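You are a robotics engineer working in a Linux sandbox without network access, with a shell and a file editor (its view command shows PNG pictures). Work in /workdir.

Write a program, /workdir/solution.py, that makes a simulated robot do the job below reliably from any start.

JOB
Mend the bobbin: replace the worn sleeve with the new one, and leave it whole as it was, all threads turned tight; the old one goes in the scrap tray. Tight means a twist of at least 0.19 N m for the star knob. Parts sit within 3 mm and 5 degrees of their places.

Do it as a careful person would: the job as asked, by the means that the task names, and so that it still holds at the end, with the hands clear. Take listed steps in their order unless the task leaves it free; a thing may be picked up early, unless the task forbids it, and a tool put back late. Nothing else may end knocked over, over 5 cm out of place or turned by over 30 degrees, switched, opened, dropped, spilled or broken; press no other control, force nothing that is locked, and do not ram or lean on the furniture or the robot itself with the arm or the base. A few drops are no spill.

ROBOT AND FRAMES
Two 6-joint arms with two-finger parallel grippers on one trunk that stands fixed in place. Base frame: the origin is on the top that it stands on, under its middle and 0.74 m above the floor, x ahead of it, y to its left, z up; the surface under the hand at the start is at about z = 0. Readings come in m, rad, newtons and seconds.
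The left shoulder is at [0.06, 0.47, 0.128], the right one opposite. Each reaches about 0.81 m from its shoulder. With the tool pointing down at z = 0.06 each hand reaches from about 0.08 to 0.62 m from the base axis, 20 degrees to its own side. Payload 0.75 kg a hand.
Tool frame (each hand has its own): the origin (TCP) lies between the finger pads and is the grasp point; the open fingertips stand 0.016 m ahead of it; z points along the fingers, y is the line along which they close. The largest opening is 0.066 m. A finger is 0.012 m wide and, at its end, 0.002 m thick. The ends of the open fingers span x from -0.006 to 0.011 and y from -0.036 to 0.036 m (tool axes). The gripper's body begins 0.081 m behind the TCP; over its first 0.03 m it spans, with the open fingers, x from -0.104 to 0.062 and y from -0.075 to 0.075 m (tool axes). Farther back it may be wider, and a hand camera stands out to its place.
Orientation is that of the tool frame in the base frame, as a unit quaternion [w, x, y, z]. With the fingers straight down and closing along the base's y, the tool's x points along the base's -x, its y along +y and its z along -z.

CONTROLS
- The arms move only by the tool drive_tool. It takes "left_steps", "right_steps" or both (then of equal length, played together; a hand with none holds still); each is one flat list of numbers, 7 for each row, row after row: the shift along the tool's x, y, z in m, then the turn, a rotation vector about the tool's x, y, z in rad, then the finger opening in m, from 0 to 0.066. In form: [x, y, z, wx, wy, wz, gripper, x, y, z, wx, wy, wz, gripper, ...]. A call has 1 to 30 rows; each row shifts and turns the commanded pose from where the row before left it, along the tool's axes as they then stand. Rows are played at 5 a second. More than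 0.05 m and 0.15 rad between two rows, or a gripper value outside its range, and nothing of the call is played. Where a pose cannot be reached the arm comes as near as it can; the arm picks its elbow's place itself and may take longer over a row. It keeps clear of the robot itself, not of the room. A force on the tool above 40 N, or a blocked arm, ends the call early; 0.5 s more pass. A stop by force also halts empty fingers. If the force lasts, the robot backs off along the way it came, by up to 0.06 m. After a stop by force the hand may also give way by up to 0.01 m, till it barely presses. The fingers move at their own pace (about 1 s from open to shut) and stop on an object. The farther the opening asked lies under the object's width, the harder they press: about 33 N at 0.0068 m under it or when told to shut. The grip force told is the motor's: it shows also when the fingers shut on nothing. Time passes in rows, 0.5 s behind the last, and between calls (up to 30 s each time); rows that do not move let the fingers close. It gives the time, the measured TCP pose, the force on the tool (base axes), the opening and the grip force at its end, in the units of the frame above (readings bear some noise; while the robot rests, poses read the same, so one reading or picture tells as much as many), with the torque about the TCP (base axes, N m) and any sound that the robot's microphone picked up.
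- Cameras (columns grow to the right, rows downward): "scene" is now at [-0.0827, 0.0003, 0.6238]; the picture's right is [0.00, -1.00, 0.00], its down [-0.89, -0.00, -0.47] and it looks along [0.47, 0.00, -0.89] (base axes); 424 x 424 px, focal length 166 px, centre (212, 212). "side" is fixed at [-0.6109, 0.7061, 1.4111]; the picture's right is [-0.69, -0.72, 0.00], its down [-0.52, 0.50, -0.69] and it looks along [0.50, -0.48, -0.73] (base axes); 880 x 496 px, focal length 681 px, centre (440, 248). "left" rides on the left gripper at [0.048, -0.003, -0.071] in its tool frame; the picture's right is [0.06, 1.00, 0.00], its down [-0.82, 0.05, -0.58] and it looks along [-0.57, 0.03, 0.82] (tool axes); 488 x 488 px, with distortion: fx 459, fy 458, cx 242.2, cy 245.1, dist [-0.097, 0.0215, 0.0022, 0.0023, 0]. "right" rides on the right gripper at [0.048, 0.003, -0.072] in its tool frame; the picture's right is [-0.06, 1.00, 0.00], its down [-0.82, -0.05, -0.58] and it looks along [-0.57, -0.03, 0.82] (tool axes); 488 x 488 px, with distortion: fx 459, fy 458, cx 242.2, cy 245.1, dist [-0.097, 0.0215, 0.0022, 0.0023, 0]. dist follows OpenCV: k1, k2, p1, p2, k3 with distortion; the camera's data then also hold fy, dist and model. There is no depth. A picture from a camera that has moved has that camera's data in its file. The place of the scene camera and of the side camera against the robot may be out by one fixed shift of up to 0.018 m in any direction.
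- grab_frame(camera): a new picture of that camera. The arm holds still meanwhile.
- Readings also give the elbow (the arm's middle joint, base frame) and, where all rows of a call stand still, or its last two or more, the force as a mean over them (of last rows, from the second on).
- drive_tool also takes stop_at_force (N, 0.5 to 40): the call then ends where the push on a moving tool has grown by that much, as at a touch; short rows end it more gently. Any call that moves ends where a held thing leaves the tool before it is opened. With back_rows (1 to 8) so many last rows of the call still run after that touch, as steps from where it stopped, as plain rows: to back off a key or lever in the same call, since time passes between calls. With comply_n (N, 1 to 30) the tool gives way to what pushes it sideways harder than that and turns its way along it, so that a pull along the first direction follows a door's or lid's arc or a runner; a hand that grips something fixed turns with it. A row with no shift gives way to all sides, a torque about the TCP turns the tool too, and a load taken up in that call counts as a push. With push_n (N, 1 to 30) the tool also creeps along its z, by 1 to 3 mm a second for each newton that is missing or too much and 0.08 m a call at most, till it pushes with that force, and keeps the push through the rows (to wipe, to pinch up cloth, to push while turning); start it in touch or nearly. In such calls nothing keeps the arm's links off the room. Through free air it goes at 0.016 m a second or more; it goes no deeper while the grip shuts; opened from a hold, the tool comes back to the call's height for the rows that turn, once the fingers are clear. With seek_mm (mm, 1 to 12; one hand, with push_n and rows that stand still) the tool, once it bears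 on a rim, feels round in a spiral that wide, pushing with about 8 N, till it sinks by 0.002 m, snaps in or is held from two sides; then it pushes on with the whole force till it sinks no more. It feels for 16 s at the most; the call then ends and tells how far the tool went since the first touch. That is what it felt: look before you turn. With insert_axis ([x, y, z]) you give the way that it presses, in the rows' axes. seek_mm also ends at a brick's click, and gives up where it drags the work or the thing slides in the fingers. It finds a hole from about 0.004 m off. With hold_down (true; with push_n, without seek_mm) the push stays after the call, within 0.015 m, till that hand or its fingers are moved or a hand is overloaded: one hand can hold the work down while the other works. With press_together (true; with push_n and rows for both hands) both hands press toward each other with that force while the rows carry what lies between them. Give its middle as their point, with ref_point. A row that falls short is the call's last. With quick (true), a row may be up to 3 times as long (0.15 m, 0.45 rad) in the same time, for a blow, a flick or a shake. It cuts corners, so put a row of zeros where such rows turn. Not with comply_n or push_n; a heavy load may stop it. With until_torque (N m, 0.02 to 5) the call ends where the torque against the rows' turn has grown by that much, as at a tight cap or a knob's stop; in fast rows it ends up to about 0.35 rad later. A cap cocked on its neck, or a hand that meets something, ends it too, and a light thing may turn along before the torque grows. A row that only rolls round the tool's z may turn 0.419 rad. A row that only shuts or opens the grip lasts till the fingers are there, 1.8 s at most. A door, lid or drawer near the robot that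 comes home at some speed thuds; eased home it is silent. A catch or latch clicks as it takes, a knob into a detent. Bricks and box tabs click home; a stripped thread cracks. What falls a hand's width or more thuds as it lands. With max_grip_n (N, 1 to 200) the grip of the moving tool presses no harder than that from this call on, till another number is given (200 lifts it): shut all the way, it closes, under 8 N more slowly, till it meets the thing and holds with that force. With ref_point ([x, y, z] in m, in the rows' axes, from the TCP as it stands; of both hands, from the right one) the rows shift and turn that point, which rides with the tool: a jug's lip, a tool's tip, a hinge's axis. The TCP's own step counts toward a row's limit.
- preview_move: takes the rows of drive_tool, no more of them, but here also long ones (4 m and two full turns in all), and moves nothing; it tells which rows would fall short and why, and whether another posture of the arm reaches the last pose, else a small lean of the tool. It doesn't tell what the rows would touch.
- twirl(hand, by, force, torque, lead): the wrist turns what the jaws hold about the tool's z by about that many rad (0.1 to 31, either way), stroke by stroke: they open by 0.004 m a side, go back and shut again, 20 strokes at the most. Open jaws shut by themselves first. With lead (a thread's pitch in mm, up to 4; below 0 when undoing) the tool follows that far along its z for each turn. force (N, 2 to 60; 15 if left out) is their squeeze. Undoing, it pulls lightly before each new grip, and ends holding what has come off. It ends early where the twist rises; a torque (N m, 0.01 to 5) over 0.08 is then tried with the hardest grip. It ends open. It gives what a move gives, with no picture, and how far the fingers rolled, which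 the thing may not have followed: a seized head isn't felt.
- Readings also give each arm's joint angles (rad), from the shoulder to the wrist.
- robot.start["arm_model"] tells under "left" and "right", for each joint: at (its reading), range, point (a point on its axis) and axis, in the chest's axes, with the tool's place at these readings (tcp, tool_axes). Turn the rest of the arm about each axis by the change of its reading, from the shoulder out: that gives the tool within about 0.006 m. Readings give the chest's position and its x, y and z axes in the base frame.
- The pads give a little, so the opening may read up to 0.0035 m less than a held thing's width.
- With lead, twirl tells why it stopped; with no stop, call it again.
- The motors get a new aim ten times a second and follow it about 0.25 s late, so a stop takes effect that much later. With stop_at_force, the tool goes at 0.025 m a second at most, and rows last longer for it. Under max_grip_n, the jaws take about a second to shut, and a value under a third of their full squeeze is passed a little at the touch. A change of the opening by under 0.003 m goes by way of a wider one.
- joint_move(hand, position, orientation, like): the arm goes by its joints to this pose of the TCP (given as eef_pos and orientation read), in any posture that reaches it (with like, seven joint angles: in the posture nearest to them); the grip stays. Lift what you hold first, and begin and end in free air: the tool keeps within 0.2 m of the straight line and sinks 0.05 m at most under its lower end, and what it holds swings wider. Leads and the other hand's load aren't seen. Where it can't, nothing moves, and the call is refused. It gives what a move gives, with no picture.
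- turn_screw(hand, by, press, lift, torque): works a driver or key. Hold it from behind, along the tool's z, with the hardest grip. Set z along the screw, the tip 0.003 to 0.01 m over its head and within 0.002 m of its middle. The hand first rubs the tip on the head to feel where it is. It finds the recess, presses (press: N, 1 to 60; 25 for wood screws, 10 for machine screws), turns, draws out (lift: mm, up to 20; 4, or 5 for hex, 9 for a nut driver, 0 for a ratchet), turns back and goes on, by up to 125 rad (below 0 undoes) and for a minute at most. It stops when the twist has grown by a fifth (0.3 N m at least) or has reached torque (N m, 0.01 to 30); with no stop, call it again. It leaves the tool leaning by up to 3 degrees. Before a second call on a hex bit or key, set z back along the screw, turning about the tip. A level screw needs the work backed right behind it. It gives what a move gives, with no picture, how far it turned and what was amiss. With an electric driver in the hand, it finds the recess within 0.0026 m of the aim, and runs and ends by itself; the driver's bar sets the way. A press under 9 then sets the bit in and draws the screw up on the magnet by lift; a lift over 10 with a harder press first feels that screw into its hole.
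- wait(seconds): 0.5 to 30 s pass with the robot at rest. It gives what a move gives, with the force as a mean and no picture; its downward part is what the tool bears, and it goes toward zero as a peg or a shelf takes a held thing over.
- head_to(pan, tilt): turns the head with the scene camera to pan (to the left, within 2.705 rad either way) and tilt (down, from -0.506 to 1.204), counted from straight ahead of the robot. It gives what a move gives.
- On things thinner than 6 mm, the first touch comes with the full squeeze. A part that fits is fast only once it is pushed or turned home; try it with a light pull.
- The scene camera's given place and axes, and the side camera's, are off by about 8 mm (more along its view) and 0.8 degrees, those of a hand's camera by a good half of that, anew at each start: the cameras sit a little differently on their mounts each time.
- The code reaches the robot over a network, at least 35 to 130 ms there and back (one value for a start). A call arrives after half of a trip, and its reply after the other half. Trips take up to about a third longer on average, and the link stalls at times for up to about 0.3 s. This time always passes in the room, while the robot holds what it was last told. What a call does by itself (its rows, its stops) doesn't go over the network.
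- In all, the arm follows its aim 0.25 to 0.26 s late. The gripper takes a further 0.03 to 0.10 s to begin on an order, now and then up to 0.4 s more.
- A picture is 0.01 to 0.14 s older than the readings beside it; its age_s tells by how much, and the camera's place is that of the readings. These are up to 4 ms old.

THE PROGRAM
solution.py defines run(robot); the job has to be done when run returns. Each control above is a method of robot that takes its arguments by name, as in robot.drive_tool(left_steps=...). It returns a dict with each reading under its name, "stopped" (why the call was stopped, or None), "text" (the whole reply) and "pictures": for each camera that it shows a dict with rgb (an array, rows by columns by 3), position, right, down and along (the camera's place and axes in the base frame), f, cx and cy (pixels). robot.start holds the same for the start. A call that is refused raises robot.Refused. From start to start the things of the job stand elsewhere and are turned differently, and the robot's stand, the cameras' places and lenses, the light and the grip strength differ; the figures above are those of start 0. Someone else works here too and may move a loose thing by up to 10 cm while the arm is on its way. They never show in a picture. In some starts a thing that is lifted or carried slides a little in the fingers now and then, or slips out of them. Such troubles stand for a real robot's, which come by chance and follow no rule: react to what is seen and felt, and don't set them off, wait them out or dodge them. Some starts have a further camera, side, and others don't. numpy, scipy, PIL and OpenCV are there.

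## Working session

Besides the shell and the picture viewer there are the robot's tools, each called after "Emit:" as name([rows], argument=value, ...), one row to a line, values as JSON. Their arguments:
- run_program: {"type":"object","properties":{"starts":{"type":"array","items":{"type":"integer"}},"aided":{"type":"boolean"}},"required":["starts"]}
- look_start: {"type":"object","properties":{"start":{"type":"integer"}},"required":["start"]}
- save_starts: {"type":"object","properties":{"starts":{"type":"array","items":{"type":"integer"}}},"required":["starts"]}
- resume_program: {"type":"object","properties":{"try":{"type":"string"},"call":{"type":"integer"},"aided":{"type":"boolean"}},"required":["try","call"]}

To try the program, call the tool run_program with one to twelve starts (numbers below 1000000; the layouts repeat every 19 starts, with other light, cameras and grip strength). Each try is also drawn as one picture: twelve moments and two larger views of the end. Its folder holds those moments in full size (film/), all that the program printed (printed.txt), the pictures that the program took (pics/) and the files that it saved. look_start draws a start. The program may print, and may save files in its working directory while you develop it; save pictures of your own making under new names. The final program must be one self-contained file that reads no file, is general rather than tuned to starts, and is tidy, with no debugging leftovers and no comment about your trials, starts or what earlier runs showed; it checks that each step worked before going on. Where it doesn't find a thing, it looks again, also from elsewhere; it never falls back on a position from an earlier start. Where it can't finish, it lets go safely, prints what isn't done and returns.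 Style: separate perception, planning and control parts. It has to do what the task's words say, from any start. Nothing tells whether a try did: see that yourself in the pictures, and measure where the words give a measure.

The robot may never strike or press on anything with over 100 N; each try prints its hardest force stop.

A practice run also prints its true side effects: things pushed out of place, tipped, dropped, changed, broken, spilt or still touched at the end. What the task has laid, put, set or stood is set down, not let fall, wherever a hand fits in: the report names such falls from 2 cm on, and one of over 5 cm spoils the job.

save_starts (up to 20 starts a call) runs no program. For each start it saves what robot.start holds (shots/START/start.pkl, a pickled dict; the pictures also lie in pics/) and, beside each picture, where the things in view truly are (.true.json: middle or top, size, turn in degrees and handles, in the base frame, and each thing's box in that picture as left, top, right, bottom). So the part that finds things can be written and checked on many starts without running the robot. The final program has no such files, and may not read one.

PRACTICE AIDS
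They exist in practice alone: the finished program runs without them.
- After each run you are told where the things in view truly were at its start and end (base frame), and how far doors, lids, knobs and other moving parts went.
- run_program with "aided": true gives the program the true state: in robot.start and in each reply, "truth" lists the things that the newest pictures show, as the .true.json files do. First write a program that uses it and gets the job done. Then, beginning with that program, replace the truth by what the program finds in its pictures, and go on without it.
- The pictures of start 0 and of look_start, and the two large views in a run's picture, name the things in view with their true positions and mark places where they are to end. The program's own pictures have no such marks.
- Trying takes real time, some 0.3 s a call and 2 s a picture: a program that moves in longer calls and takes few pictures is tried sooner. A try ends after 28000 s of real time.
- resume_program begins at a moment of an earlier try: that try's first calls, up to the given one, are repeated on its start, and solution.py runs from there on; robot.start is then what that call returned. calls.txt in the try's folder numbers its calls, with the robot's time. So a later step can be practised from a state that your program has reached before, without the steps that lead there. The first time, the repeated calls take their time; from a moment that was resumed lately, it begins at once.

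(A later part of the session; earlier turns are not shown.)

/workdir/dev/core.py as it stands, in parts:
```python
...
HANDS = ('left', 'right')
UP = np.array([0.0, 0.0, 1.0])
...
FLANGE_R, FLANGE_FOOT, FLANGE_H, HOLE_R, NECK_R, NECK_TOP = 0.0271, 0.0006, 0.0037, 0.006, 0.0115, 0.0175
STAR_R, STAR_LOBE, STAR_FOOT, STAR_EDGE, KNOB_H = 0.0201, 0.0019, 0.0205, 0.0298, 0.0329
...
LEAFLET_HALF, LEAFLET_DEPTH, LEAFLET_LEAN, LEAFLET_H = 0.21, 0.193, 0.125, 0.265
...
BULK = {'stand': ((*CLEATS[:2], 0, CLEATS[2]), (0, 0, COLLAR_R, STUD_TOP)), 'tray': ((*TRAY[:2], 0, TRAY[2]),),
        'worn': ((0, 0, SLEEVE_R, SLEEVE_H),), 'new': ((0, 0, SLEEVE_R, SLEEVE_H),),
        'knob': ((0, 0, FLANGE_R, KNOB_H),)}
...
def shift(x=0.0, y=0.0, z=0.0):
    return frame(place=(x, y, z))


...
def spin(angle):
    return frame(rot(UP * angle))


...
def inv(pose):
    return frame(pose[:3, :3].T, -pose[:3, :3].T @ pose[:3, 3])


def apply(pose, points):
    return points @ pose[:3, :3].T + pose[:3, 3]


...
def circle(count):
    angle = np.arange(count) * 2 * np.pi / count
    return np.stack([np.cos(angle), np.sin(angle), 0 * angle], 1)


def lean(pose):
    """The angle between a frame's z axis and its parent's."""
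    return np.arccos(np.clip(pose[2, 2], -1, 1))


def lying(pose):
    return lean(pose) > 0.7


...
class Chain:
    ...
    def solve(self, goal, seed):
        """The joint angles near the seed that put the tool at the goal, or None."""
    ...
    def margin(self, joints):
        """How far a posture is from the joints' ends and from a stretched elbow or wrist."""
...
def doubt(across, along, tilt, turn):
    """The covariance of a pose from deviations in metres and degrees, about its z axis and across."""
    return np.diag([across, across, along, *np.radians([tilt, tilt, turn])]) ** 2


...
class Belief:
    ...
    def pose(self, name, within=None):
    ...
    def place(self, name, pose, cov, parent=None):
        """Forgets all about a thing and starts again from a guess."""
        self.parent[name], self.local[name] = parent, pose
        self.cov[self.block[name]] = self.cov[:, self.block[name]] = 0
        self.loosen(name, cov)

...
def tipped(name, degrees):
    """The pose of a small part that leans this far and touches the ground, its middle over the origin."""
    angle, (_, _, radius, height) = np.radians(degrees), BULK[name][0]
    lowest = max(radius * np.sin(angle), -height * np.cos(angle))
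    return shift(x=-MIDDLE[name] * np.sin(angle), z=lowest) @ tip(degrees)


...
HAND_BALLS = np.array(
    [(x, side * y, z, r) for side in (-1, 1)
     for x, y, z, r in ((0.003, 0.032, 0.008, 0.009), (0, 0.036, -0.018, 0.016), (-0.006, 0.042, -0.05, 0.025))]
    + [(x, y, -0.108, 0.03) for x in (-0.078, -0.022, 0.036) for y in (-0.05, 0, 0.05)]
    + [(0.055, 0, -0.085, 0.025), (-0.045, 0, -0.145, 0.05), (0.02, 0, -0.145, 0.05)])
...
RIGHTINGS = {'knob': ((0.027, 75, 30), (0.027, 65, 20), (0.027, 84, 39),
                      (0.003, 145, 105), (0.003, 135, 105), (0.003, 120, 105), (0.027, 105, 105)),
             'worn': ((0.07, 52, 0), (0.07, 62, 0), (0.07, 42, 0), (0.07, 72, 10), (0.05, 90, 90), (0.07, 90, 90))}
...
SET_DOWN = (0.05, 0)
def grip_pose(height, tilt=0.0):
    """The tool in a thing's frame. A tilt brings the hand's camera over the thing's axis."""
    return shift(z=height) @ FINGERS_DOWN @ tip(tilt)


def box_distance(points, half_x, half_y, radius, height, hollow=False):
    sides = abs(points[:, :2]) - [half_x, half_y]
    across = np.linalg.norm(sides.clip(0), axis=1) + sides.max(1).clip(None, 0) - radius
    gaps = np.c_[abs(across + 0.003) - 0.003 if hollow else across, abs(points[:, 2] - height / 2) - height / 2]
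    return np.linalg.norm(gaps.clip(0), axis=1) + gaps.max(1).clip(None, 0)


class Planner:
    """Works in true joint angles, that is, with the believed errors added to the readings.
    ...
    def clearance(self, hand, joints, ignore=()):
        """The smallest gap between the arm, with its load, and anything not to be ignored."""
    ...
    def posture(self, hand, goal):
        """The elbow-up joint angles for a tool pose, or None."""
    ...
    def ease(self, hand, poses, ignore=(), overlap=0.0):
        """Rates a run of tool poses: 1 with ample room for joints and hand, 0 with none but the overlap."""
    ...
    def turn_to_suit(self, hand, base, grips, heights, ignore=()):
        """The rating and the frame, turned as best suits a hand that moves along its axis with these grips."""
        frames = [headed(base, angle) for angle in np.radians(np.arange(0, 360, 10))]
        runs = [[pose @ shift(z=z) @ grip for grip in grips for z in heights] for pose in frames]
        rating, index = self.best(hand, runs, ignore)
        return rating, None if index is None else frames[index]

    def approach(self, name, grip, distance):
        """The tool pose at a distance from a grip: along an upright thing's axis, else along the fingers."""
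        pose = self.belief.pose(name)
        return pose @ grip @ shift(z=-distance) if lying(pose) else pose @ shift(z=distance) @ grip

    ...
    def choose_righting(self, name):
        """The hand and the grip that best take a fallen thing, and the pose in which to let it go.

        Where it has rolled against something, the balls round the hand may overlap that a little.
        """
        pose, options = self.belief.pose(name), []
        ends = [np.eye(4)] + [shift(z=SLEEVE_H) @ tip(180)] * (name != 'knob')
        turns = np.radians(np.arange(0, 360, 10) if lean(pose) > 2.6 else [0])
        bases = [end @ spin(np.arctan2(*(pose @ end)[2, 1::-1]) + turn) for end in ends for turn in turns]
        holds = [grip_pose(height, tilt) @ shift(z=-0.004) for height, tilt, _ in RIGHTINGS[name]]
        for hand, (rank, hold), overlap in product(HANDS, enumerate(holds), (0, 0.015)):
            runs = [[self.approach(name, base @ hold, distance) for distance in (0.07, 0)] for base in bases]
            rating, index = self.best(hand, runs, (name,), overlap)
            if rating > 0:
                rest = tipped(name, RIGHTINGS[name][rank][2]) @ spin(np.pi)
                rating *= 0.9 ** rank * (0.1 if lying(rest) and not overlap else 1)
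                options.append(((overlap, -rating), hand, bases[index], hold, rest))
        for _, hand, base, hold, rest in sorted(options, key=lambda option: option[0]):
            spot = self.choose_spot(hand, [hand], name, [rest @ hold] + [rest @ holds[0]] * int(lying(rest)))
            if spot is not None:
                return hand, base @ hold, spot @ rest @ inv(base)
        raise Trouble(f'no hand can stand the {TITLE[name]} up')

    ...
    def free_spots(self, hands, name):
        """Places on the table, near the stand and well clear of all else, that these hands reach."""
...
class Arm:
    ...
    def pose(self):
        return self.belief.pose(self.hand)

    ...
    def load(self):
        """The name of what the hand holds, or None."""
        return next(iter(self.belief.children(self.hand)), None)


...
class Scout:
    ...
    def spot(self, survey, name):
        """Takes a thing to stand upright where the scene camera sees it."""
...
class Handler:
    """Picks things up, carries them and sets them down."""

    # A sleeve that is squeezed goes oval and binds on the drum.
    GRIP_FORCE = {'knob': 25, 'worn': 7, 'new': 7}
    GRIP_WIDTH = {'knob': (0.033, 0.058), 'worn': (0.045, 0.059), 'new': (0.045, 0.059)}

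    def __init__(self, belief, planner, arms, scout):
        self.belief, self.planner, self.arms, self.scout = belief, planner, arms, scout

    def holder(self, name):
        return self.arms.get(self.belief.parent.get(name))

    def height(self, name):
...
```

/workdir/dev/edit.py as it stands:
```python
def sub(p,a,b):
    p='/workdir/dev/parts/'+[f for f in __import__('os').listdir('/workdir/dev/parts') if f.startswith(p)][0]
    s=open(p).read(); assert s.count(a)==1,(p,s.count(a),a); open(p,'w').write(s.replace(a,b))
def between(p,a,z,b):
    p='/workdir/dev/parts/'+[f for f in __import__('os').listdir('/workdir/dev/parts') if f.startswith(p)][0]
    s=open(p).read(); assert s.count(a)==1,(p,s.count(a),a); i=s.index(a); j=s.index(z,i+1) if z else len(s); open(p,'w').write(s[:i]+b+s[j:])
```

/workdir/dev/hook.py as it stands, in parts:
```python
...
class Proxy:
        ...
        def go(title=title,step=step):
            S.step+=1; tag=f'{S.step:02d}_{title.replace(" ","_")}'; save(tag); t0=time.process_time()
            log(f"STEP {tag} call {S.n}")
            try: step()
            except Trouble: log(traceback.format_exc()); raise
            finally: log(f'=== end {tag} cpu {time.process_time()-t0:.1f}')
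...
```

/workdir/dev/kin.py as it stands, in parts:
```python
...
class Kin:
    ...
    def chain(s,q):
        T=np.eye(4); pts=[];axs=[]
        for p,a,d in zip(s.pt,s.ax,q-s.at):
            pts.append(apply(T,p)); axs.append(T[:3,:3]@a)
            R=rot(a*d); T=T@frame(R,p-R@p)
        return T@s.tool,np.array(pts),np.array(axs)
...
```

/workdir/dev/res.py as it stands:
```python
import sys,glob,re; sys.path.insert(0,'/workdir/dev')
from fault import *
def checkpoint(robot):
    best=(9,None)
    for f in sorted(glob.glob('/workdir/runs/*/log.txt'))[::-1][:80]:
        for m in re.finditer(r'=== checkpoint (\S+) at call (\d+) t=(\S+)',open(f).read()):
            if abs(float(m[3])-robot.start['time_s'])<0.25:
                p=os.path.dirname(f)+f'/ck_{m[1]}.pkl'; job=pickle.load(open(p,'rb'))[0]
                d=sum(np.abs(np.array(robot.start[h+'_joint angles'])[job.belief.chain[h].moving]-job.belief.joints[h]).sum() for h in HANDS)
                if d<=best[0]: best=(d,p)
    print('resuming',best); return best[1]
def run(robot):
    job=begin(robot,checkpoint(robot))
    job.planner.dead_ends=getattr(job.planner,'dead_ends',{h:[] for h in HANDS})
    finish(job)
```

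```bash
cd /workdir; export OMP_NUM_THREADS=1 OPENBLAS_NUM_THREADS=1; nproc; ls -d runs/*/ | wc -l; ls runs/*/ck_*put_the_star_knob_aside.pkl | wc -l; ls runs/*/ck_*put_the_star_knob_aside.pkl | tail -30 | cut -d/ -f2 | tr '\n' ' '; cat dev/fault.py; sed -n 1,177p dev/parts/p5_control.py
```

```text
1
150
44
023_start8 023_start9 024_start11 024_start13 024_start14 024_start15 024_start16 024_start17 024_start18 024_start19 024_start20 024_start21 026_start22 026_start23 026_start24 026_start25 026_start26 026_start27 031_start28 031_start29 031_start30 031_start31 031_start32 031_start33 031_start34 031_start35 031_start36 031_start37 031_start38 031_start39 """Development only: makes a load fall, or the belief wrong, to try the recovery."""
from hook import *
import hook
def drop(name,nth=1,part=0.5,tilt=0,axis=(0,1,0),height=None,at=None):
    _travel=Arm.travel; count=[0]
    def travel(self,goal):
        if self.load()==name:
            count[0]+=1
            if count[0]==nth:
                path=self.planner.route(self.hand,self.planner.posture(self.hand,goal))
                self.follow(path[:max(1,int(len(path)*part))])
                if tilt or height is not None or at is not None:
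                    T=self.belief.pose(name); mid=apply(T,UP*MIDDLE[name])
                    new=mid.copy()
                    if height is not None: new[2]=height
                    if at is not None: new[:2]=at
                    G=shift(*new)@frame(rot(np.radians(tilt)*unit(np.array(axis,float))))@shift(*-mid)@self.pose()
                    self.slide(G)
                log('#### DROP',name,self.belief.pose(name)[:3,3])
                self.fingers(WIDE_OPEN); self.fingers(0,7)
                raise Trouble('forced drop')
        return _travel(self,goal)
    Arm.travel=travel
def misplace(job,name,dx,dy):
    job.belief.local[name]=shift(dx,dy)@job.belief.local[name]
# =================================================================================================
# Control: the soft arms, the fingers and the cameras
# =================================================================================================

class Arm:
    """Drives one arm. Its joints trail their command by a bias and by a slack against their motion."""

    SLACK = np.array([2, 9, 5, 2, 3, 1.5]) * 1e-3

    def __init__(self, robot, belief, planner, hand):
        self.robot, self.belief, self.planner, self.hand = robot, belief, planner, hand
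        self.chain = belief.chain[hand]
        self.command = belief.joints[hand].copy()
        self.bias, self.sense = np.zeros(6), np.zeros(6)
        self.width, self.unsent = WIDE_OPEN, np.eye(4)
        self.reply = robot.start

    def pose(self):
        return self.belief.pose(self.hand)

    def reading(self, name):
        return self.reply[f'{self.hand}_{name}']

    def take_in(self, reply):
        self.reply = reply
        w, x, y, z = self.reading('orientation')
        pose = frame(Rotation.from_quat([x, y, z, w]).as_matrix(), self.reading('eef_pos'))
        self.belief.read_tool(self.hand, pose, np.array(self.reading('joint angles'))[self.chain.moving])
        self.belief.opening[self.hand] = self.reading('opening')

    def anchor(self):
        """Sends the command as an absolute pose, so that it is known exactly. Needs free air."""
        pose, like = self.chain.tool(self.command), np.zeros(7)
        like[self.chain.moving] = self.command
        x, y, z, w = Rotation.from_matrix(pose[:3, :3]).as_quat().tolist()
        self.take_in(self.robot.joint_move(hand=self.hand, position=pose[:3, 3].tolist(),
                                           orientation=[w, x, y, z], like=like.tolist()))
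        self.learn_bias()

    def play(self, rows, **options):
        """Plays the rows. Returns why they were stopped or fell short, or None."""
        for first in range(0, len(rows), 30):
            steps = [float(value) for row in rows[first:first + 30] for value in row]
            self.take_in(self.robot.drive_tool(**{self.hand + '_steps': steps}, **options))
            stopped, text = self.reply['stopped'], self.reply['text']
            if self.hand + ' hand out of reach' in text:
                self.planner.dead_ends[self.hand].append(self.pose())
                stopped = stopped or 'it can go no farther'
            if stopped:
                lead = 0 if 'measured' in text else self.bias + self.SLACK * self.sense
                self.command = self.belief.joints[self.hand] + lead
                return stopped
        return None

    def rows_to(self, command, pace, turn):
        first, last = self.chain.tool(self.command), self.chain.tool(command)
        count = int(max(np.linalg.norm(last[:3, 3] - first[:3, 3]) / pace,
                        np.abs(command - self.command).sum() / turn)) + 1
        poses = [self.chain.tool(joints) for joints in np.linspace(self.command, command, count + 1)]
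        self.command = command.copy()
        return [self.row(inv(before) @ after) for before, after in zip(poses, poses[1:])]

    def row(self, step):
        """The row for a step of the tool. The robot takes four decimals; the rest goes into the next row."""
        step = self.unsent @ step
        six = np.round(np.r_[step[:3, 3], rotvec(step[:3, :3])], 4)
        self.unsent = inv(twist(six)) @ step
        return [*six, self.width]

    def still(self, count):
        return [[0, 0, 0, 0, 0, 0, self.width]] * count

    def follow(self, path, free=True, pace=0.03, turn=0.14, **options):
        """Moves through true postures. Only a free move, touching nothing, teaches the bias."""
        rows, last = [], self.belief.joints[self.hand]
        for joints in path:
            wanted = joints - self.belief.error[self.hand]
            moved = abs(wanted - last) > 7e-4
            self.sense, last = np.where(moved, np.sign(wanted - last), self.sense), np.where(moved, wanted, last)
            rows += self.rows_to(wanted + self.bias + self.SLACK * self.sense, pace, turn)
        stopped = self.play(rows + self.still(2), **options)
        if free and not stopped:
            self.learn_bias()
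        return stopped

    def learn_bias(self):
        self.bias = (self.command - self.belief.joints[self.hand] - self.SLACK * self.sense).clip(-0.06, 0.06)

    def nudge(self, offset):
        """Shifts the command a little, making no allowance for slack."""
        path = self.planner.line(self.hand, shift(*offset) @ self.pose())
        if path is None:
            raise Trouble(f'the {self.hand} hand cannot reach')
        rows = self.rows_to(self.command + path[-1] - self.planner.joints(self.hand), 0.004, 0.14)
        self.expect_free(self.play(rows + self.still(1)))
        self.learn_bias()

    def slide(self, goal, step=0.01, **options):
        """Moves straight to a tool pose."""
        path = self.planner.line(self.hand, goal, step=step)
        if path is None:
            raise Trouble(f'the {self.hand} hand cannot reach')
        return self.follow(path, **options)

    def roll_sign(self):
        tool, _, axes = self.chain.links(self.command)
        return np.sign(axes[5] @ tool[:3, 2])

    def rolled(self):
        """The last joint's angle, counted about the tool's z axis."""
        return self.belief.joints[self.hand][5] * self.roll_sign()

    def roll(self, angle, pace=0.35, **options):
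        """Turns the last joint alone, to an angle counted about the tool's z axis."""
        sign = self.roll_sign()
        change = angle - self.command[5] * sign
        count = int(abs(change) / pace) + 1
        step = round(change / count, 4)
        self.command[5] += count * step * sign
        self.sense[5] = np.sign(change) * sign
        return self.play([[0, 0, 0, 0, 0, step, self.width]] * count + self.still(2), **options)

    def twist(self):
        """The torque with which the hand turns about its z axis."""
        return -np.dot(self.reading('ft_torque'), self.pose()[:3, 2])

    def is_at(self, goal, across, height):
        miss, turn = self.pose()[:3, 3] - goal[:3, 3], rotvec((inv(goal) @ self.pose())[:3, :3])
        return np.hypot(*miss[:2]) < across and abs(miss[2]) < height and np.linalg.norm(turn) < 8 * across

    def settle(self, goal, across=0.001, height=0.003):
        """Moves straight through free air and corrects until the tool is there."""
        for _ in range(4):
            if self.is_at(goal, across, height):
                return
            self.expect_free(self.slide(goal))
        if not self.is_at(goal, 0.008, 0.008):
            raise Trouble(f'the {self.hand} hand does not get where it should')

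    def travel(self, goal):
        """Moves to a tool pose by a clear way."""
        joints = self.planner.posture(self.hand, goal)
        if joints is None:
            raise Trouble(f'the {self.hand} hand cannot reach')
        self.expect_free(self.follow(self.planner.route(self.hand, joints)))

    def rise(self, height):
        """Moves straight up, if there is reach for it, so that the tool is at least this high."""
        path = self.planner.line(self.hand, shift(z=max(0.0, height - self.pose()[2, 3])) @ self.pose())
        if path and self.pose()[2, 3] < height - 0.01:
            self.expect_free(self.follow(path, pace=0.02))

    def park(self):
        """Goes to wait high in front of its shoulder, out of the way and of the scene camera's view."""
        goal = shift(*self.chain.shoulder + [0.2, 0, 0.2]) @ FINGERS_DOWN
        if np.linalg.norm(self.pose()[:3, 3] - goal[:3, 3]) > 0.04:
            self.travel(goal)

    def expect_free(self, stopped):
        if stopped:
            raise Trouble(f'the {self.hand} hand was stopped: {stopped}')

    def fingers(self, width, force=25):
        self.width = width
        self.play(self.still(3), max_grip_n=force)
        return self.reading('opening')

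    def look(self):
        view = View(self.robot.grab_frame(camera=self.hand)['pictures'][self.hand], self.hand)
        self.belief.read_tool(self.hand, view.given @ inv(self.belief.given_mount[self.hand]))
        return view

    def load(self):
        """The name of what the hand holds, or None."""
        return next(iter(self.belief.children(self.hand)), None)
```

```bash
cd /workdir; export OMP_NUM_THREADS=1 OPENBLAS_NUM_THREADS=1; cat > dev/t_lodge.py <<'E'
import sys,glob,pickle,builtins; sys.path.insert(0,'/workdir/dev')
import hook
from core import *
print=builtins.print
rng=np.random.default_rng(1)
files=sorted(glob.glob('runs/*/ck_*put_the_star_knob_aside.pkl'))[-19:]
PTS=np.vstack([circle(24)*FLANGE_R+UP*0.002,circle(24)*0.021+UP*0.026,circle(12)*0.015+UP*0.032])
def parts(p,pts):
    out={'trunk':box_distance(pts,0,0,0.05,0.095)}
    x,y,z=apply(inv(p.leaflet),pts).T
    face=(LEAFLET_LEAN*z-LEAFLET_H*x)/np.hypot(LEAFLET_LEAN,LEAFLET_H); g=np.c_[np.maximum(face,z-LEAFLET_H),abs(y)-LEAFLET_HALF]
    out['leaflet']=np.linalg.norm(g.clip(0),axis=1)+g.max(1).clip(None,0)
    for n in ('stand','tray','new'):
        l=apply(inv(p.belief.pose(n)),pts); out[n]=np.min([box_distance(l,*s) for s in BULK[n]],0)
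    out['foot']=np.min([box_distance(pts-c.shoulder*[1,1,0],0,0,0.10,0.03) for c in p.belief.chain.values()],0)
    return {k:v.min() for k,v in out.items()}
def holds():
    H={}
    for h,t,_ in RIGHTINGS['knob'][:7]: H[('old',h,t,0,0,0)]=grip_pose(h,t)@shift(z=-0.004)
    for h,ts in ((0.027,(60,75,90,105,120)),(0.003,(90,105,120,135,150))):
        for t in ts:
            for sw in (0,20,-20):
                for roll in (0,180):
                    H[('dia',h,t,sw,roll,0)]=spin(np.radians(sw))@grip_pose(h,t)@shift(z=-0.004-0.002*bool(sw))@spin(np.radians(roll))
    for sw in (0,20,-20,40,-40,55,-55):
        for roll in (90,-90):
            for off in (0,0.01,-0.01):
                H[('end',0.016,90,sw,roll,off)]=spin(np.radians(sw))@grip_pose(0.016+off,90)@shift(z=-0.012)@spin(np.radians(roll))
    return H
def gap(p,hand,poses):
    ch=p.belief.chain[hand]; j=p.posture(hand,poses[0]); w=1
    for T in poses:
        j=None if j is None else ch.solve(T,j)
        if j is None or ch.margin(j)<0.05 or (apply(T,HAND_BALLS[:,:3])[:,2]-HAND_BALLS[:,3]).min()<0: return -1
        w=min(w,p.clearance(hand,j,('knob','table','other arm')))
    return w
if __name__=='__main__':
    H=holds(); keys=list(H); res=[]
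    for f in files:
        job=pickle.load(open(f,'rb'))[0]; b,p=job.belief,job.planner; p.dead_ends={h:[] for h in HANDS}
        if p.leaflet is None: continue
        S=b.pose('stand')[:3,3]; want={'leaflet':5,'stand':3,'tray':2,'new':2,'trunk':2,'foot':1}
        for _ in range(20000):
            xy=S[:2]+rng.uniform(-0.33,0.33,2)
            K=shift(*xy)@spin(rng.uniform(0,6.28))@tipped('knob',105)
            d=parts(p,apply(K,PTS)); k=min(d,key=d.get)
            if xy[0]>0.0 and 0<d[k]<0.003 and want[k]>0:
                want[k]-=1; b.place('knob',K,doubt(1e-3,1e-3,1,1)); base=spin(np.arctan2(*K[2,1::-1]))
                hs=[h for h in HANDS if np.linalg.norm(b.chain[h].shoulder[:2]-xy)<0.72]
                row=[max([gap(p,h,[p.approach('knob',base@H[key],z) for z in (0.07,0)]) for h in hs]+[-1]) for key in keys]
                res.append((f,k,K,row))
            if not any(want.values()): break
        print(f,len(res),flush=True)
        pickle.dump((keys,res),open('dev/lodge.pkl','wb'))
E
timeout 560 python3 dev/t_lodge.py | tail -3
```

```text
runs/031_start37/ck_03_put_the_star_knob_aside.pkl 255
runs/031_start38/ck_03_put_the_star_knob_aside.pkl 270
runs/031_start39/ck_03_put_the_star_knob_aside.pkl 285
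```

```bash
cd /workdir; cat > dev/t_lodge2.py <<'E'
import pickle,numpy as np
keys,res=pickle.load(open('dev/lodge.pkl','rb'))
M=np.array([r[3] for r in res]); kind=np.array([r[1] for r in res]); KS=sorted(set(kind))
def show(t,ok): print(f'{t:42s}',f'{ok.mean():.2f}',' '.join(f'{k}:{ok[kind==k].mean():.2f}' for k in KS))
for ov in (0,0.008,0.015,0.025):
    print('overlap',ov); A=M>-ov
    old=A[:,[k[0]=='old' for k in keys]].any(1); show('old',old)
    for t,f in (('+dia',lambda k:k[0]=='dia'),('+dia sw0',lambda k:k[0]=='dia' and k[3]==0),('+dia roll0',lambda k:k[0]=='dia' and k[4]==0),('+end',lambda k:k[0]=='end'),('+end off0',lambda k:k[0]=='end' and k[5]==0),('all',lambda k:True)):
        show(t,old|A[:,[f(k) for k in keys]].any(1))
    if ov==0.015:
        ok=old.copy()
        for _ in range(10):
            g=(A&~ok[:,None]).sum(0); i=g.argmax(); ok|=A[:,i]; show('  '+str(keys[i]),ok)
E
python3 dev/t_lodge2.py
```

```text
overlap 0
old                                        0.35 foot:0.21 leaflet:0.33 new:0.39 stand:0.46 tray:0.29 trunk:0.34
+dia                                       0.55 foot:0.37 leaflet:0.46 new:0.53 stand:0.86 tray:0.45 trunk:0.50
+dia sw0                                   0.45 foot:0.32 leaflet:0.38 new:0.45 stand:0.63 tray:0.42 trunk:0.45
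+dia roll0                                 0.49 foot:0.26 leaflet:0.42 new:0.45 stand:0.79 tray:0.42 trunk:0.42
+end                                       0.70 foot:0.79 leaflet:0.51 new:0.87 stand:0.81 tray:0.87 trunk:0.66
+end off0                                  0.67 foot:0.74 leaflet:0.47 new:0.87 stand:0.74 tray:0.87 trunk:0.63
all                                        0.82 foot:0.95 leaflet:0.64 new:0.92 stand:0.95 tray:0.95 trunk:0.82
overlap 0.008
old                                        0.59 foot:0.53 leaflet:0.49 new:0.68 stand:0.75 tray:0.63 trunk:0.47
+dia                                       0.80 foot:1.00 leaflet:0.67 new:0.82 stand:0.95 tray:0.92 trunk:0.66
+dia sw0                                   0.71 foot:0.68 leaflet:0.58 new:0.76 stand:0.89 tray:0.79 trunk:0.61
+dia roll0                                 0.76 foot:0.79 leaflet:0.62 new:0.82 stand:0.95 tray:0.92 trunk:0.58
+end                                       0.86 foot:1.00 leaflet:0.71 new:0.92 stand:0.91 tray:1.00 trunk:0.89
+end off0                                  0.82 foot:1.00 leaflet:0.65 new:0.89 stand:0.89 tray:0.97 trunk:0.84
all                                        0.93 foot:1.00 leaflet:0.83 new:0.97 stand:0.96 tray:1.00 trunk:0.95
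overlap 0.015
old                                        0.79 foot:0.79 leaflet:0.64 new:0.82 stand:0.93 tray:1.00 trunk:0.74
+dia                                       0.94 foot:1.00 leaflet:0.82 new:0.97 stand:1.00 tray:1.00 trunk:1.00
+dia sw0                                   0.89 foot:1.00 leaflet:0.75 new:0.92 stand:0.98 tray:1.00 trunk:0.89
+dia roll0                                 0.90 foot:0.84 leaflet:0.76 new:0.95 stand:1.00 tray:1.00 trunk:1.00
+end                                       0.94 foot:1.00 leaflet:0.82 new:1.00 stand:0.98 tray:1.00 trunk:1.00
+end off0                                  0.93 foot:1.00 leaflet:0.80 new:1.00 stand:0.98 tray:1.00 trunk:0.97
all                                        0.96 foot:1.00 leaflet:0.88 new:1.00 stand:1.00 tray:1.00 trunk:1.00
  ('end', 0.016, 90, 20, 90, -0.01)        0.87 foot:1.00 leaflet:0.69 new:0.97 stand:0.96 tray:1.00 trunk:0.87
  ('end', 0.016, 90, -20, 90, 0.01)        0.91 foot:1.00 leaflet:0.76 new:1.00 stand:0.98 tray:1.00 trunk:0.92
  ('end', 0.016, 90, 20, -90, 0.01)        0.92 foot:1.00 leaflet:0.80 new:1.00 stand:0.98 tray:1.00 trunk:0.95
  ('dia', 0.003, 105, -20, 0, 0)           0.93 foot:1.00 leaflet:0.81 new:1.00 stand:1.00 tray:1.00 trunk:0.97
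  ('dia', 0.027, 60, 0, 180, 0)            0.94 foot:1.00 leaflet:0.83 new:1.00 stand:1.00 tray:1.00 trunk:0.97
  ('dia', 0.003, 135, 20, 0, 0)            0.95 foot:1.00 leaflet:0.85 new:1.00 stand:1.00 tray:1.00 trunk:0.97
  ('dia', 0.027, 75, 0, 180, 0)            0.95 foot:1.00 leaflet:0.86 new:1.00 stand:1.00 tray:1.00 trunk:0.97
  ('dia', 0.027, 90, 0, 0, 0)              0.95 foot:1.00 leaflet:0.86 new:1.00 stand:1.00 tray:1.00 trunk:1.00
  ('end', 0.016, 90, -20, 90, 0)           0.96 foot:1.00 leaflet:0.87 new:1.00 stand:1.00 tray:1.00 trunk:1.00
  ('end', 0.016, 90, 55, 90, 0)            0.96 foot:1.00 leaflet:0.88 new:1.00 stand:1.00 tray:1.00 trunk:1.00
overlap 0.025
old                                        0.88 foot:0.79 leaflet:0.77 new:0.89 stand:0.98 tray:1.00 trunk:0.89
+dia                                       0.96 foot:1.00 leaflet:0.89 new:1.00 stand:1.00 tray:1.00 trunk:1.00
+dia sw0                                   0.94 foot:1.00 leaflet:0.85 new:0.97 stand:0.98 tray:1.00 trunk:0.95
+dia roll0                                 0.94 foot:0.84 leaflet:0.85 new:1.00 stand:1.00 tray:1.00 trunk:1.00
+end                                       0.96 foot:1.00 leaflet:0.88 new:1.00 stand:1.00 tray:1.00 trunk:1.00
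+end off0                                  0.95 foot:1.00 leaflet:0.86 new:1.00 stand:0.98 tray:1.00 trunk:1.00
all                                        0.98 foot:1.00 leaflet:0.94 new:1.00 stand:1.00 tray:1.00 trunk:1.00
```

```bash
cd /workdir; export OMP_NUM_THREADS=1 OPENBLAS_NUM_THREADS=1; cat > dev/t_lodge3.py <<'E'
import sys; sys.path.insert(0,'/workdir/dev')
from t_lodge import *
keys,res=pickle.load(open('dev/lodge.pkl','rb'))
M=np.array([r[3] for r in res]); sel=[k[0] in('old','end') for k in keys]
jobs={}
for r,row in zip(res,M):
    if row[sel].max()<-0.015:
        job=jobs.setdefault(r[0],pickle.load(open(r[0],'rb'))[0]); L=inv(job.planner.leaflet)@r[2]
        print(r[1],'at',r[2][:2,3].round(2),'in leaflet',apply(L,UP*.016)[:2].round(3),'axis',round(np.degrees(np.arctan2(L[1,2],L[0,2]))),'best',row[sel].max().round(3),'all',row.max().round(3),keys[row.argmax()])
job=pickle.load(open('runs/055_start135/ck_02_stand_the_star_knob_up.pkl','rb'))[0]; b,p=job.belief,job.planner
K=b.pose('knob'); base=spin(np.arctan2(*K[2,1::-1])); H=holds()
out=sorted([(round(float(max(gap(p,h,[p.approach('knob',base@H[k],z) for z in (0.07,0)]) for h in HANDS)),3),k) for k in H],reverse=True)
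for o in out[:10]: print(o)
E
python3 dev/t_lodge3.py
```

```text
leaflet at [ 0.45 -0.17] in leaflet [0.15  0.238] axis 120 best -0.017 all -0.017 ('old', 0.027, 65, 0, 0, 0)
leaflet at [ 0.4  -0.16] in leaflet [0.095 0.235] axis -156 best -0.022 all -0.019 ('dia', 0.003, 120, 20, 0, 0)
leaflet at [ 0.42 -0.17] in leaflet [0.064 0.233] axis -122 best -0.016 all -0.016 ('end', 0.016, 90, 55, 90, -0.01)
leaflet at [ 0.5  -0.04] in leaflet [0.288 0.234] axis -109 best -0.066 all 0.004 ('dia', 0.003, 150, 20, 180, 0)
leaflet at [ 0.54 -0.17] in leaflet [0.241 0.234] axis -114 best -0.058 all -0.042 ('dia', 0.003, 105, 20, 0, 0)
leaflet at [ 0.41 -0.16] in leaflet [0.047 0.235] axis -13 best -0.023 all -0.019 ('dia', 0.003, 150, 20, 180, 0)
leaflet at [ 0.39 -0.27] in leaflet [0.048 0.232] axis 86 best -0.021 all -0.013 ('dia', 0.027, 75, 0, 180, 0)
leaflet at [ 0.31 -0.3 ] in leaflet [-0.012  0.045] axis 18 best -0.024 all 0.008 ('dia', 0.003, 120, -20, 180, 0)
leaflet at [ 0.59 -0.16] in leaflet [0.173 0.241] axis 149 best -0.04 all -0.019 ('dia', 0.027, 60, 0, 180, 0)
leaflet at [ 0.58 -0.17] in leaflet [0.173 0.235] axis 101 best -0.042 all -0.042 ('end', 0.016, 90, -20, -90, 0.01)
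leaflet at [ 0.39 -0.16] in leaflet [0.089 0.232] axis -128 best -0.031 all -0.01 ('dia', 0.003, 135, 20, 0, 0)
leaflet at [ 0.56 -0.13] in leaflet [0.166 0.232] axis -107 best -0.062 all -0.045 ('dia', 0.003, 105, 20, 0, 0)
leaflet at [ 0.52 -0.07] in leaflet [0.205 0.241] axis 143 best -0.035 all -0.01 ('dia', 0.027, 60, 0, 180, 0)
leaflet at [ 0.59 -0.19] in leaflet [0.263 0.233] axis 90 best -0.029 all -0.029 ('end', 0.016, 90, -20, -90, 0.01)
leaflet at [ 0.57 -0.18] in leaflet [0.241 0.242] axis 140 best -0.032 all -0.008 ('dia', 0.027, 60, 0, 180, 0)
stand at [ 0.31 -0.1 ] in leaflet [0.035 0.249] axis 82 best -0.023 all -0.014 ('dia', 0.003, 105, -20, 0, 0)
leaflet at [ 0.53 -0.12] in leaflet [0.252 0.237] axis 110 best -0.051 all -0.051 ('end', 0.016, 90, -20, -90, 0.01)
leaflet at [ 0.56 -0.1 ] in leaflet [0.271 0.239] axis 179 best -0.061 all -0.06 ('dia', 0.027, 60, 0, 180, 0)
(-0.009, ('end', 0.016, 90, 40, 90, 0))
(-0.009, ('end', 0.016, 90, 40, 90, -0.01))
(-0.012, ('end', 0.016, 90, 40, 90, 0.01))
(-0.017, ('dia', 0.003, 135, 20, 180, 0))
(-0.018, ('dia', 0.003, 135, 20, 0, 0))
(-0.019, ('end', 0.016, 90, 20, -90, 0.01))
(-0.019, ('dia', 0.003, 120, 20, 180, 0))
(-0.019, ('dia', 0.003, 120, 20, 0, 0))
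(-0.02, ('dia', 0.003, 105, 20, 0, 0))
(-0.025, ('dia', 0.003, 105, 20, 180, 0))
```

```bash
cd /workdir; grep -h "left the\|leaves\|slipped out\|lost" runs/*/log.txt | grep "^\[" | sed 's/.* op /op /' | cut -c1-150 | sort | uniq -c | sort -rn | head -20; cat dev/edit.py; cat dev/build.sh; cat dev/sh.sh
```

```text
      1 op 0.0353 0.1 stopped in row 22 (right hand): the held thing left the tool; the commanded pose is now the measured one
      1 op 0.0104 0.1 stopped in row 10 (right hand): the held thing left the tool; the commanded pose is now the measured one
      1 op 0.0004 0.1 stopped in row 6 (right hand): the held thing left the tool; the commanded pose is now the measured one
      1 op 0.0002 4.3 stopped in row 20 (right hand): the held thing left the tool; the commanded pose is now the measured one
      1 op 0.0 22.9 stopped in row 25 (right hand): the held thing left the tool; the commanded pose is now the measured one
def sub(p,a,b):
    p='/workdir/dev/parts/'+[f for f in __import__('os').listdir('/workdir/dev/parts') if f.startswith(p)][0]
    s=open(p).read(); assert s.count(a)==1,(p,s.count(a),a); open(p,'w').write(s.replace(a,b))
def between(p,a,z,b):
    p='/workdir/dev/parts/'+[f for f in __import__('os').listdir('/workdir/dev/parts') if f.startswith(p)][0]
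    s=open(p).read(); assert s.count(a)==1,(p,s.count(a),a); i=s.index(a); j=s.index(z,i+1) if z else len(s); open(p,'w').write(s[:i]+b+s[j:])
#!/bin/sh
cd /workdir/dev && cat parts/p*.py > core.py
#!/bin/sh
# usage: sh.sh run firstcall lastcall
awk -v a=$2 -v z=$3 '/^\[[0-9]+\]/{n=substr($1,2,length($1)-2)+0} /^   fit /{n=$3+0} n>=a && n<=z' /workdir/runs/$1/log.txt | grep -v -E "lead \[|^  File|^    [a-z~^]|^Traceback|^ +[~^]+$|^$|--> park" | sed -E 's/ [0-9.]+s$//; s/ +/ /g' | cut -c1-${4:-230}
```

```bash
cd /workdir; export OMP_NUM_THREADS=1 OPENBLAS_NUM_THREADS=1; python3 - <<'E'
import sys; sys.path.insert(0,'dev')
from edit import *
sub('p4','''def box_distance(''','''def righting_grips(name):
    """The grips for a fallen thing with its x axis up, each with the lean at which it is let go.

    A knob that lies against something may also be taken from end to end, the hand leaning away.
    """
    grips = [(grip_pose(height, tilt) @ shift(z=-0.004), degrees) for height, tilt, degrees in RIGHTINGS[name]]
    if name == 'knob':
        grips += [(spin(swing) @ grip_pose(KNOB_H / 2, 90) @ shift(z=-0.012) @ spin(roll), 105)
                  for swing, roll in np.radians(list(product((0, 20, -20, 40, -40, 55, -55), (90, -90))))]
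    return grips


def box_distance(''')
sub('p4','''        holds = [grip_pose(height, tilt) @ shift(z=-0.004) for height, tilt, _ in RIGHTINGS[name]]
''','''        holds, leans = zip(*righting_grips(name))
''')
sub('p4',"rest = tipped(name, RIGHTINGS[name][rank][2]) @ spin(np.pi)","rest = tipped(name, leans[rank]) @ spin(np.pi)")
sub('p6',"GRIP_WIDTH = {'knob': (0.033, 0.058)","GRIP_WIDTH = {'knob': (0.026, 0.058)")
E
bash dev/build.sh; cat > dev/t_rg.py <<'E'
import sys,builtins,time; sys.path.insert(0,'/workdir/dev')
import hook,pickle
from core import *
print=builtins.print
np.set_printoptions(precision=3,suppress=True,linewidth=200)
job=pickle.load(open('runs/055_start135/ck_02_stand_the_star_knob_up.pkl','rb'))[0]
b,p=job.belief,job.planner
t=time.time(); hand,grip,spot=p.choose_righting('knob'); print(hand,time.time()-t); print(b.pose('knob')@grip); print(spot); print(spot@grip)
E
python3 dev/t_rg.py; cp dev/res.py solution.py
```

```text
Traceback (most recent call last):
  File "/workdir/dev/t_rg.py", line 8, in <module>
    t=time.time(); hand,grip,spot=p.choose_righting('knob'); print(hand,time.time()-t); print(b.pose('knob')@grip); print(spot); print(spot@grip)
                                  ~~~~~~~~~~~~~~~~~^^^^^^^^
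  File "/workdir/dev/core.py", line 1111, in choose_righting
    raise Trouble(f'no hand can stand the {TITLE[name]} up')
core.Trouble: no hand can stand the star knob up
```

Emit:
resume_program(try="055_start135", call=143, aided=true)

```text
start 135: the program ran to its end; ended at 395 s after 39 calls; force stops 0; side effects: none; picture: runs/056_start135/film.png
truly, at the start (base frame, m): new sleeve middle [0.162, -0.132, 0.044], turned -165.0 degrees; star knob middle [0.265, -0.03, 0.135], turned -90.0 degrees; worn sleeve middle [0.265, -0.03, 0.074], turned -90.0 degrees; drum scrap top [0.265, 0.2, 0.004], turned -87.0 degrees; bobbin stand middle [0.265, -0.03, 0.067], turned -90.0 degrees; scrap tray middle [0.265, 0.2, 0.018], turned -87.0 degrees; leaflet middle [0.414, -0.406, 0.133], turned -81.0 degrees
truly, at the end (base frame, m): new sleeve middle [0.162, -0.132, 0.044], turned -165.0 degrees; star knob middle [0.324, -0.201, 0.024], turned 135.0 degrees; worn sleeve middle [0.265, -0.03, 0.074], turned -90.0 degrees; drum scrap top [0.265, 0.2, 0.004], turned -87.0 degrees; leaflet middle [0.414, -0.41, 0.133], turned -81.0 degrees; scrap tray middle [0.265, 0.2, 0.018], turned -87.0 degrees
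resuming (np.float64(0.01289026795528282), '/workdir/runs/055_start135/ck_02_stand_the_star_knob_up.pkl')
[call 30 t=0] Could not stand the star knob up this time: no hand can stand the star knob up
[call 35 t=343.2] Could not stand the star knob up this time: no hand can stand the star knob up
[call 39 t=348.4] Could not stand the star knob up this time: no hand can stand the star knob up
[call 43 t=353.6] Could not stand the star knob up this time: no hand can stand the star knob up
[call 47 t=358.7] Could not stand the star knob up this time: no hand can stand the star knob up
[call 51 t=363.9] Could not stand the star knob up this time: no hand can stand the star knob up
[call 55 t=369.2] Could not stand the star knob up this time: no hand can stand the star knob up
[call 59 t=374.4] Could not stand the star knob up this time: no hand can stand the star knob up
[call 63 t=379.6] Could not stand the star knob up this time: no hand can stand the star knob up
[call 69 t=394.9] END Not done: stand the star knob up, scrap the worn sleeve, fit the new sleeve, put the star knob back, tighten the star knob.
```

```bash
cd /workdir; export OMP_NUM_THREADS=1 OPENBLAS_NUM_THREADS=1; cp dev/parts_v8/../core.py /tmp/core_now.py; cp runs/054_start135/solution.py solution.py; diff <(cat dev/parts_v8/p*.py) dev/core.py; cat > dev/t_rg.py <<'E'
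import sys,builtins,time; sys.path.insert(0,'/workdir/dev')
import hook,pickle
from core import *
print=builtins.print
np.set_printoptions(precision=3,suppress=True,linewidth=200)
job=pickle.load(open('runs/055_start135/ck_02_stand_the_star_knob_up.pkl','rb'))[0]
b,p=job.belief,job.planner
K=b.pose('knob'); base=spin(np.arctan2(*K[2,1::-1])); holds,leans=zip(*righting_grips('knob'))
for rank,hold in enumerate(holds):
    poses=[p.approach('knob',base@hold,d) for d in (0.07,0)]
    r=p.ease('right',poses,('knob',),0.015)
    if r>0:
        rest=tipped('knob',leans[rank])@spin(np.pi)
        print(rank,'ease',r,'over table',[(apply(rest@h,HAND_BALLS[:,:3])[:,2]-HAND_BALLS[:,3]).min() for h in (hold,holds[0])])
        for spot in p.free_spots(['right'],'knob'):
            print(spot[:2,3],[round(p.turn_to_suit('right',spot,g,SET_DOWN,('knob',))[0],2) for g in ([rest@hold],[rest@holds[0]],[rest@hold,rest@holds[0]])])
E
python3 dev/t_rg.py | sed 's/np.float64//g'
```

```text
900a901,912
> def righting_grips(name):
>     """The grips for a fallen thing with its x axis up, each with the lean at which it is let go.
> 
>     A knob that lies against something may also be taken from end to end, the hand leaning away.
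>     """
>     grips = [(grip_pose(height, tilt) @ shift(z=-0.004), degrees) for height, tilt, degrees in RIGHTINGS[name]]
>     if name == 'knob':
>         grips += [(spin(swing) @ grip_pose(KNOB_H / 2, 90) @ shift(z=-0.012) @ spin(roll), 105)
>                   for swing, roll in np.radians(list(product((0, 20, -20, 40, -40, 55, -55), (90, -90))))]
>     return grips
> 
> 
1087c1099
<         holds = [grip_pose(height, tilt) @ shift(z=-0.004) for height, tilt, _ in RIGHTINGS[name]]
---
>         holds, leans = zip(*righting_grips(name))
1092c1104
<                 rest = tipped(name, RIGHTINGS[name][rank][2]) @ spin(np.pi)
---
>                 rest = tipped(name, leans[rank]) @ spin(np.pi)
1528c1540
<     GRIP_WIDTH = {'knob': (0.033, 0.058), 'worn': (0.045, 0.059), 'new': (0.045, 0.059)}
---
>     GRIP_WIDTH = {'knob': (0.026, 0.058), 'worn': (0.045, 0.059), 'new': (0.045, 0.059)}
13 ease 0.14586268919928244 over table [(0.005733920144947472), (0.005224374059527932)]
[ 0.41 -0.07] [0, (0.18), 0]
[ 0.395 -0.106] [0, (0.16), 0]
[ 0.092 -0.078] [(0.25), (0.12), 0]
[ 0.416 -0.031] [0, (0.27), 0]
[ 0.439 -0.078] [(0.2), (0.35), (0.2)]
[ 0.116 -0.031] [0, (0.54), 0]
[ 0.063 -0.086] [(0.49), (0.45), 0]
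[ 0.372 -0.137] [0, (0.01), 0]
[0.136 0.044] [(0.03), (0.37), 0]
[ 0.341 -0.161] [(0.09), 0, 0]
[0.41  0.008] [0, (0.37), 0]
[ 0.227 -0.176] [(0.13), (0.16), 0]
```

```bash
cd /workdir; export OMP_NUM_THREADS=1 OPENBLAS_NUM_THREADS=1; python3 - <<'E'
import sys; sys.path.insert(0,'dev')
from edit import *
between('p4','def righting_grips(name):','def box_distance(','''def righting_grips(name):
    """The grips for a fallen thing, each with the lean at which it is let go. The knob also fits end to end."""
    grips = [(grip_pose(height, tilt) @ shift(z=-0.004), degrees) for height, tilt, degrees in RIGHTINGS[name]]
    if name == 'knob':
        grips += [(grip_pose(KNOB_H / 2, 90) @ shift(z=-0.012) @ spin(side * np.pi / 2), 105) for side in (1, -1)]
    return grips


''')
sub('p4',"turns = np.radians(np.arange(0, 360, 10) if lean(pose) > 2.6 else [0])","turns = np.radians(np.arange(0, 360, 10) if lean(pose) > 2.6 else [0, 20, -20, 40, -40, 55, -55])")
sub('p4',"Where it has rolled against something, the balls round the hand may overlap that a little.","Where it has rolled against something, the hand may lean aside, and its balls may overlap that a little.")
E
bash dev/build.sh; cat > dev/t_lodge4.py <<'E'
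import sys,time,importlib.util; sys.path.insert(0,'/workdir/dev')
from t_lodge import *
import core
spec=importlib.util.spec_from_file_location('old','runs/054_start135/solution.py'); old=importlib.util.module_from_spec(spec); spec.loader.exec_module(old)
def plan(p,name,fn):
    try: hand,grip,spot=fn(p,name)
    except (Trouble,old.Trouble): return 'none',None
    T=p.belief.pose(name)@grip; g=gap(p,hand,[p.approach(name,grip,z) for z in (0.07,0)])
    return ('move' if lying(spot) else 'up')+('' if g>0 else '*'),(hand,grip,spot,g)
if __name__=='__main__':
    job=pickle.load(open('runs/055_start135/ck_02_stand_the_star_knob_up.pkl','rb'))[0]
    k,r=plan(job.planner,'knob',Planner.choose_righting); print(k,r[3],r[2][:3,3])
    keys,res=pickle.load(open('dev/lodge.pkl','rb')); jobs={}; out=Counter(); t0=time.time()
    for r in res[::2]:
        job=jobs.setdefault(r[0],pickle.load(open(r[0],'rb'))[0]); b,p=job.belief,job.planner; p.dead_ends={h:[] for h in HANDS}
        b.place('knob',r[2],doubt(1e-3,1e-3,1,1))
        out[plan(p,'knob',old.Planner.choose_righting)[0],plan(p,'knob',Planner.choose_righting)[0]]+=1
    print(sorted(out.items()),time.time()-t0)
E
timeout 570 python3 dev/t_lodge4.py
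```

```text
move* -0.009165492432028768 [ 0.0681 -0.0707  0.0262]
[(('move', 'move'), 15), (('move*', 'move'), 18), (('move*', 'move*'), 16), (('none', 'move'), 16), (('none', 'move*'), 11), (('none', 'none'), 7), (('up', 'up'), 31), (('up*', 'move'), 26), (('up*', 'up*'), 3)] 271.022989988327
```

```bash
cd /workdir; bash dev/build.sh; cp dev/res.py solution.py; grep -c "leans" dev/core.py
```

```text
3
```

Emit:
resume_program(try="055_start135", call=143, aided=true)

```text
start 135: the program ran to its end; ended at 1048 s after 318 calls; force stops 0; side effects: none; picture: runs/057_start135/film.png
truly, at the start (base frame, m): new sleeve middle [0.162, -0.132, 0.044], turned -165.0 degrees; star knob middle [0.265, -0.03, 0.135], turned -90.0 degrees; worn sleeve middle [0.265, -0.03, 0.074], turned -90.0 degrees; drum scrap top [0.265, 0.2, 0.004], turned -87.0 degrees; bobbin stand middle [0.265, -0.03, 0.067], turned -90.0 degrees; scrap tray middle [0.265, 0.2, 0.018], turned -87.0 degrees; leaflet middle [0.414, -0.406, 0.133], turned -81.0 degrees
truly, at the end (base frame, m): new sleeve middle [0.265, -0.029, 0.074], turned -167.0 degrees; star knob middle [0.265, -0.03, 0.135], turned -101.0 degrees; worn sleeve middle [0.265, 0.204, 0.048], turned -129.0 degrees; drum scrap top [0.265, 0.2, 0.004], turned -87.0 degrees; leaflet middle [0.417, -0.427, 0.133], turned -81.0 degrees; scrap tray middle [0.265, 0.2, 0.018], turned -87.0 degrees
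resuming (np.float64(0.01289026795528282), '/workdir/runs/055_start135/ck_02_stand_the_star_knob_up.pkl')
[call 348 t=1047.7] END The bobbin is mended.
```

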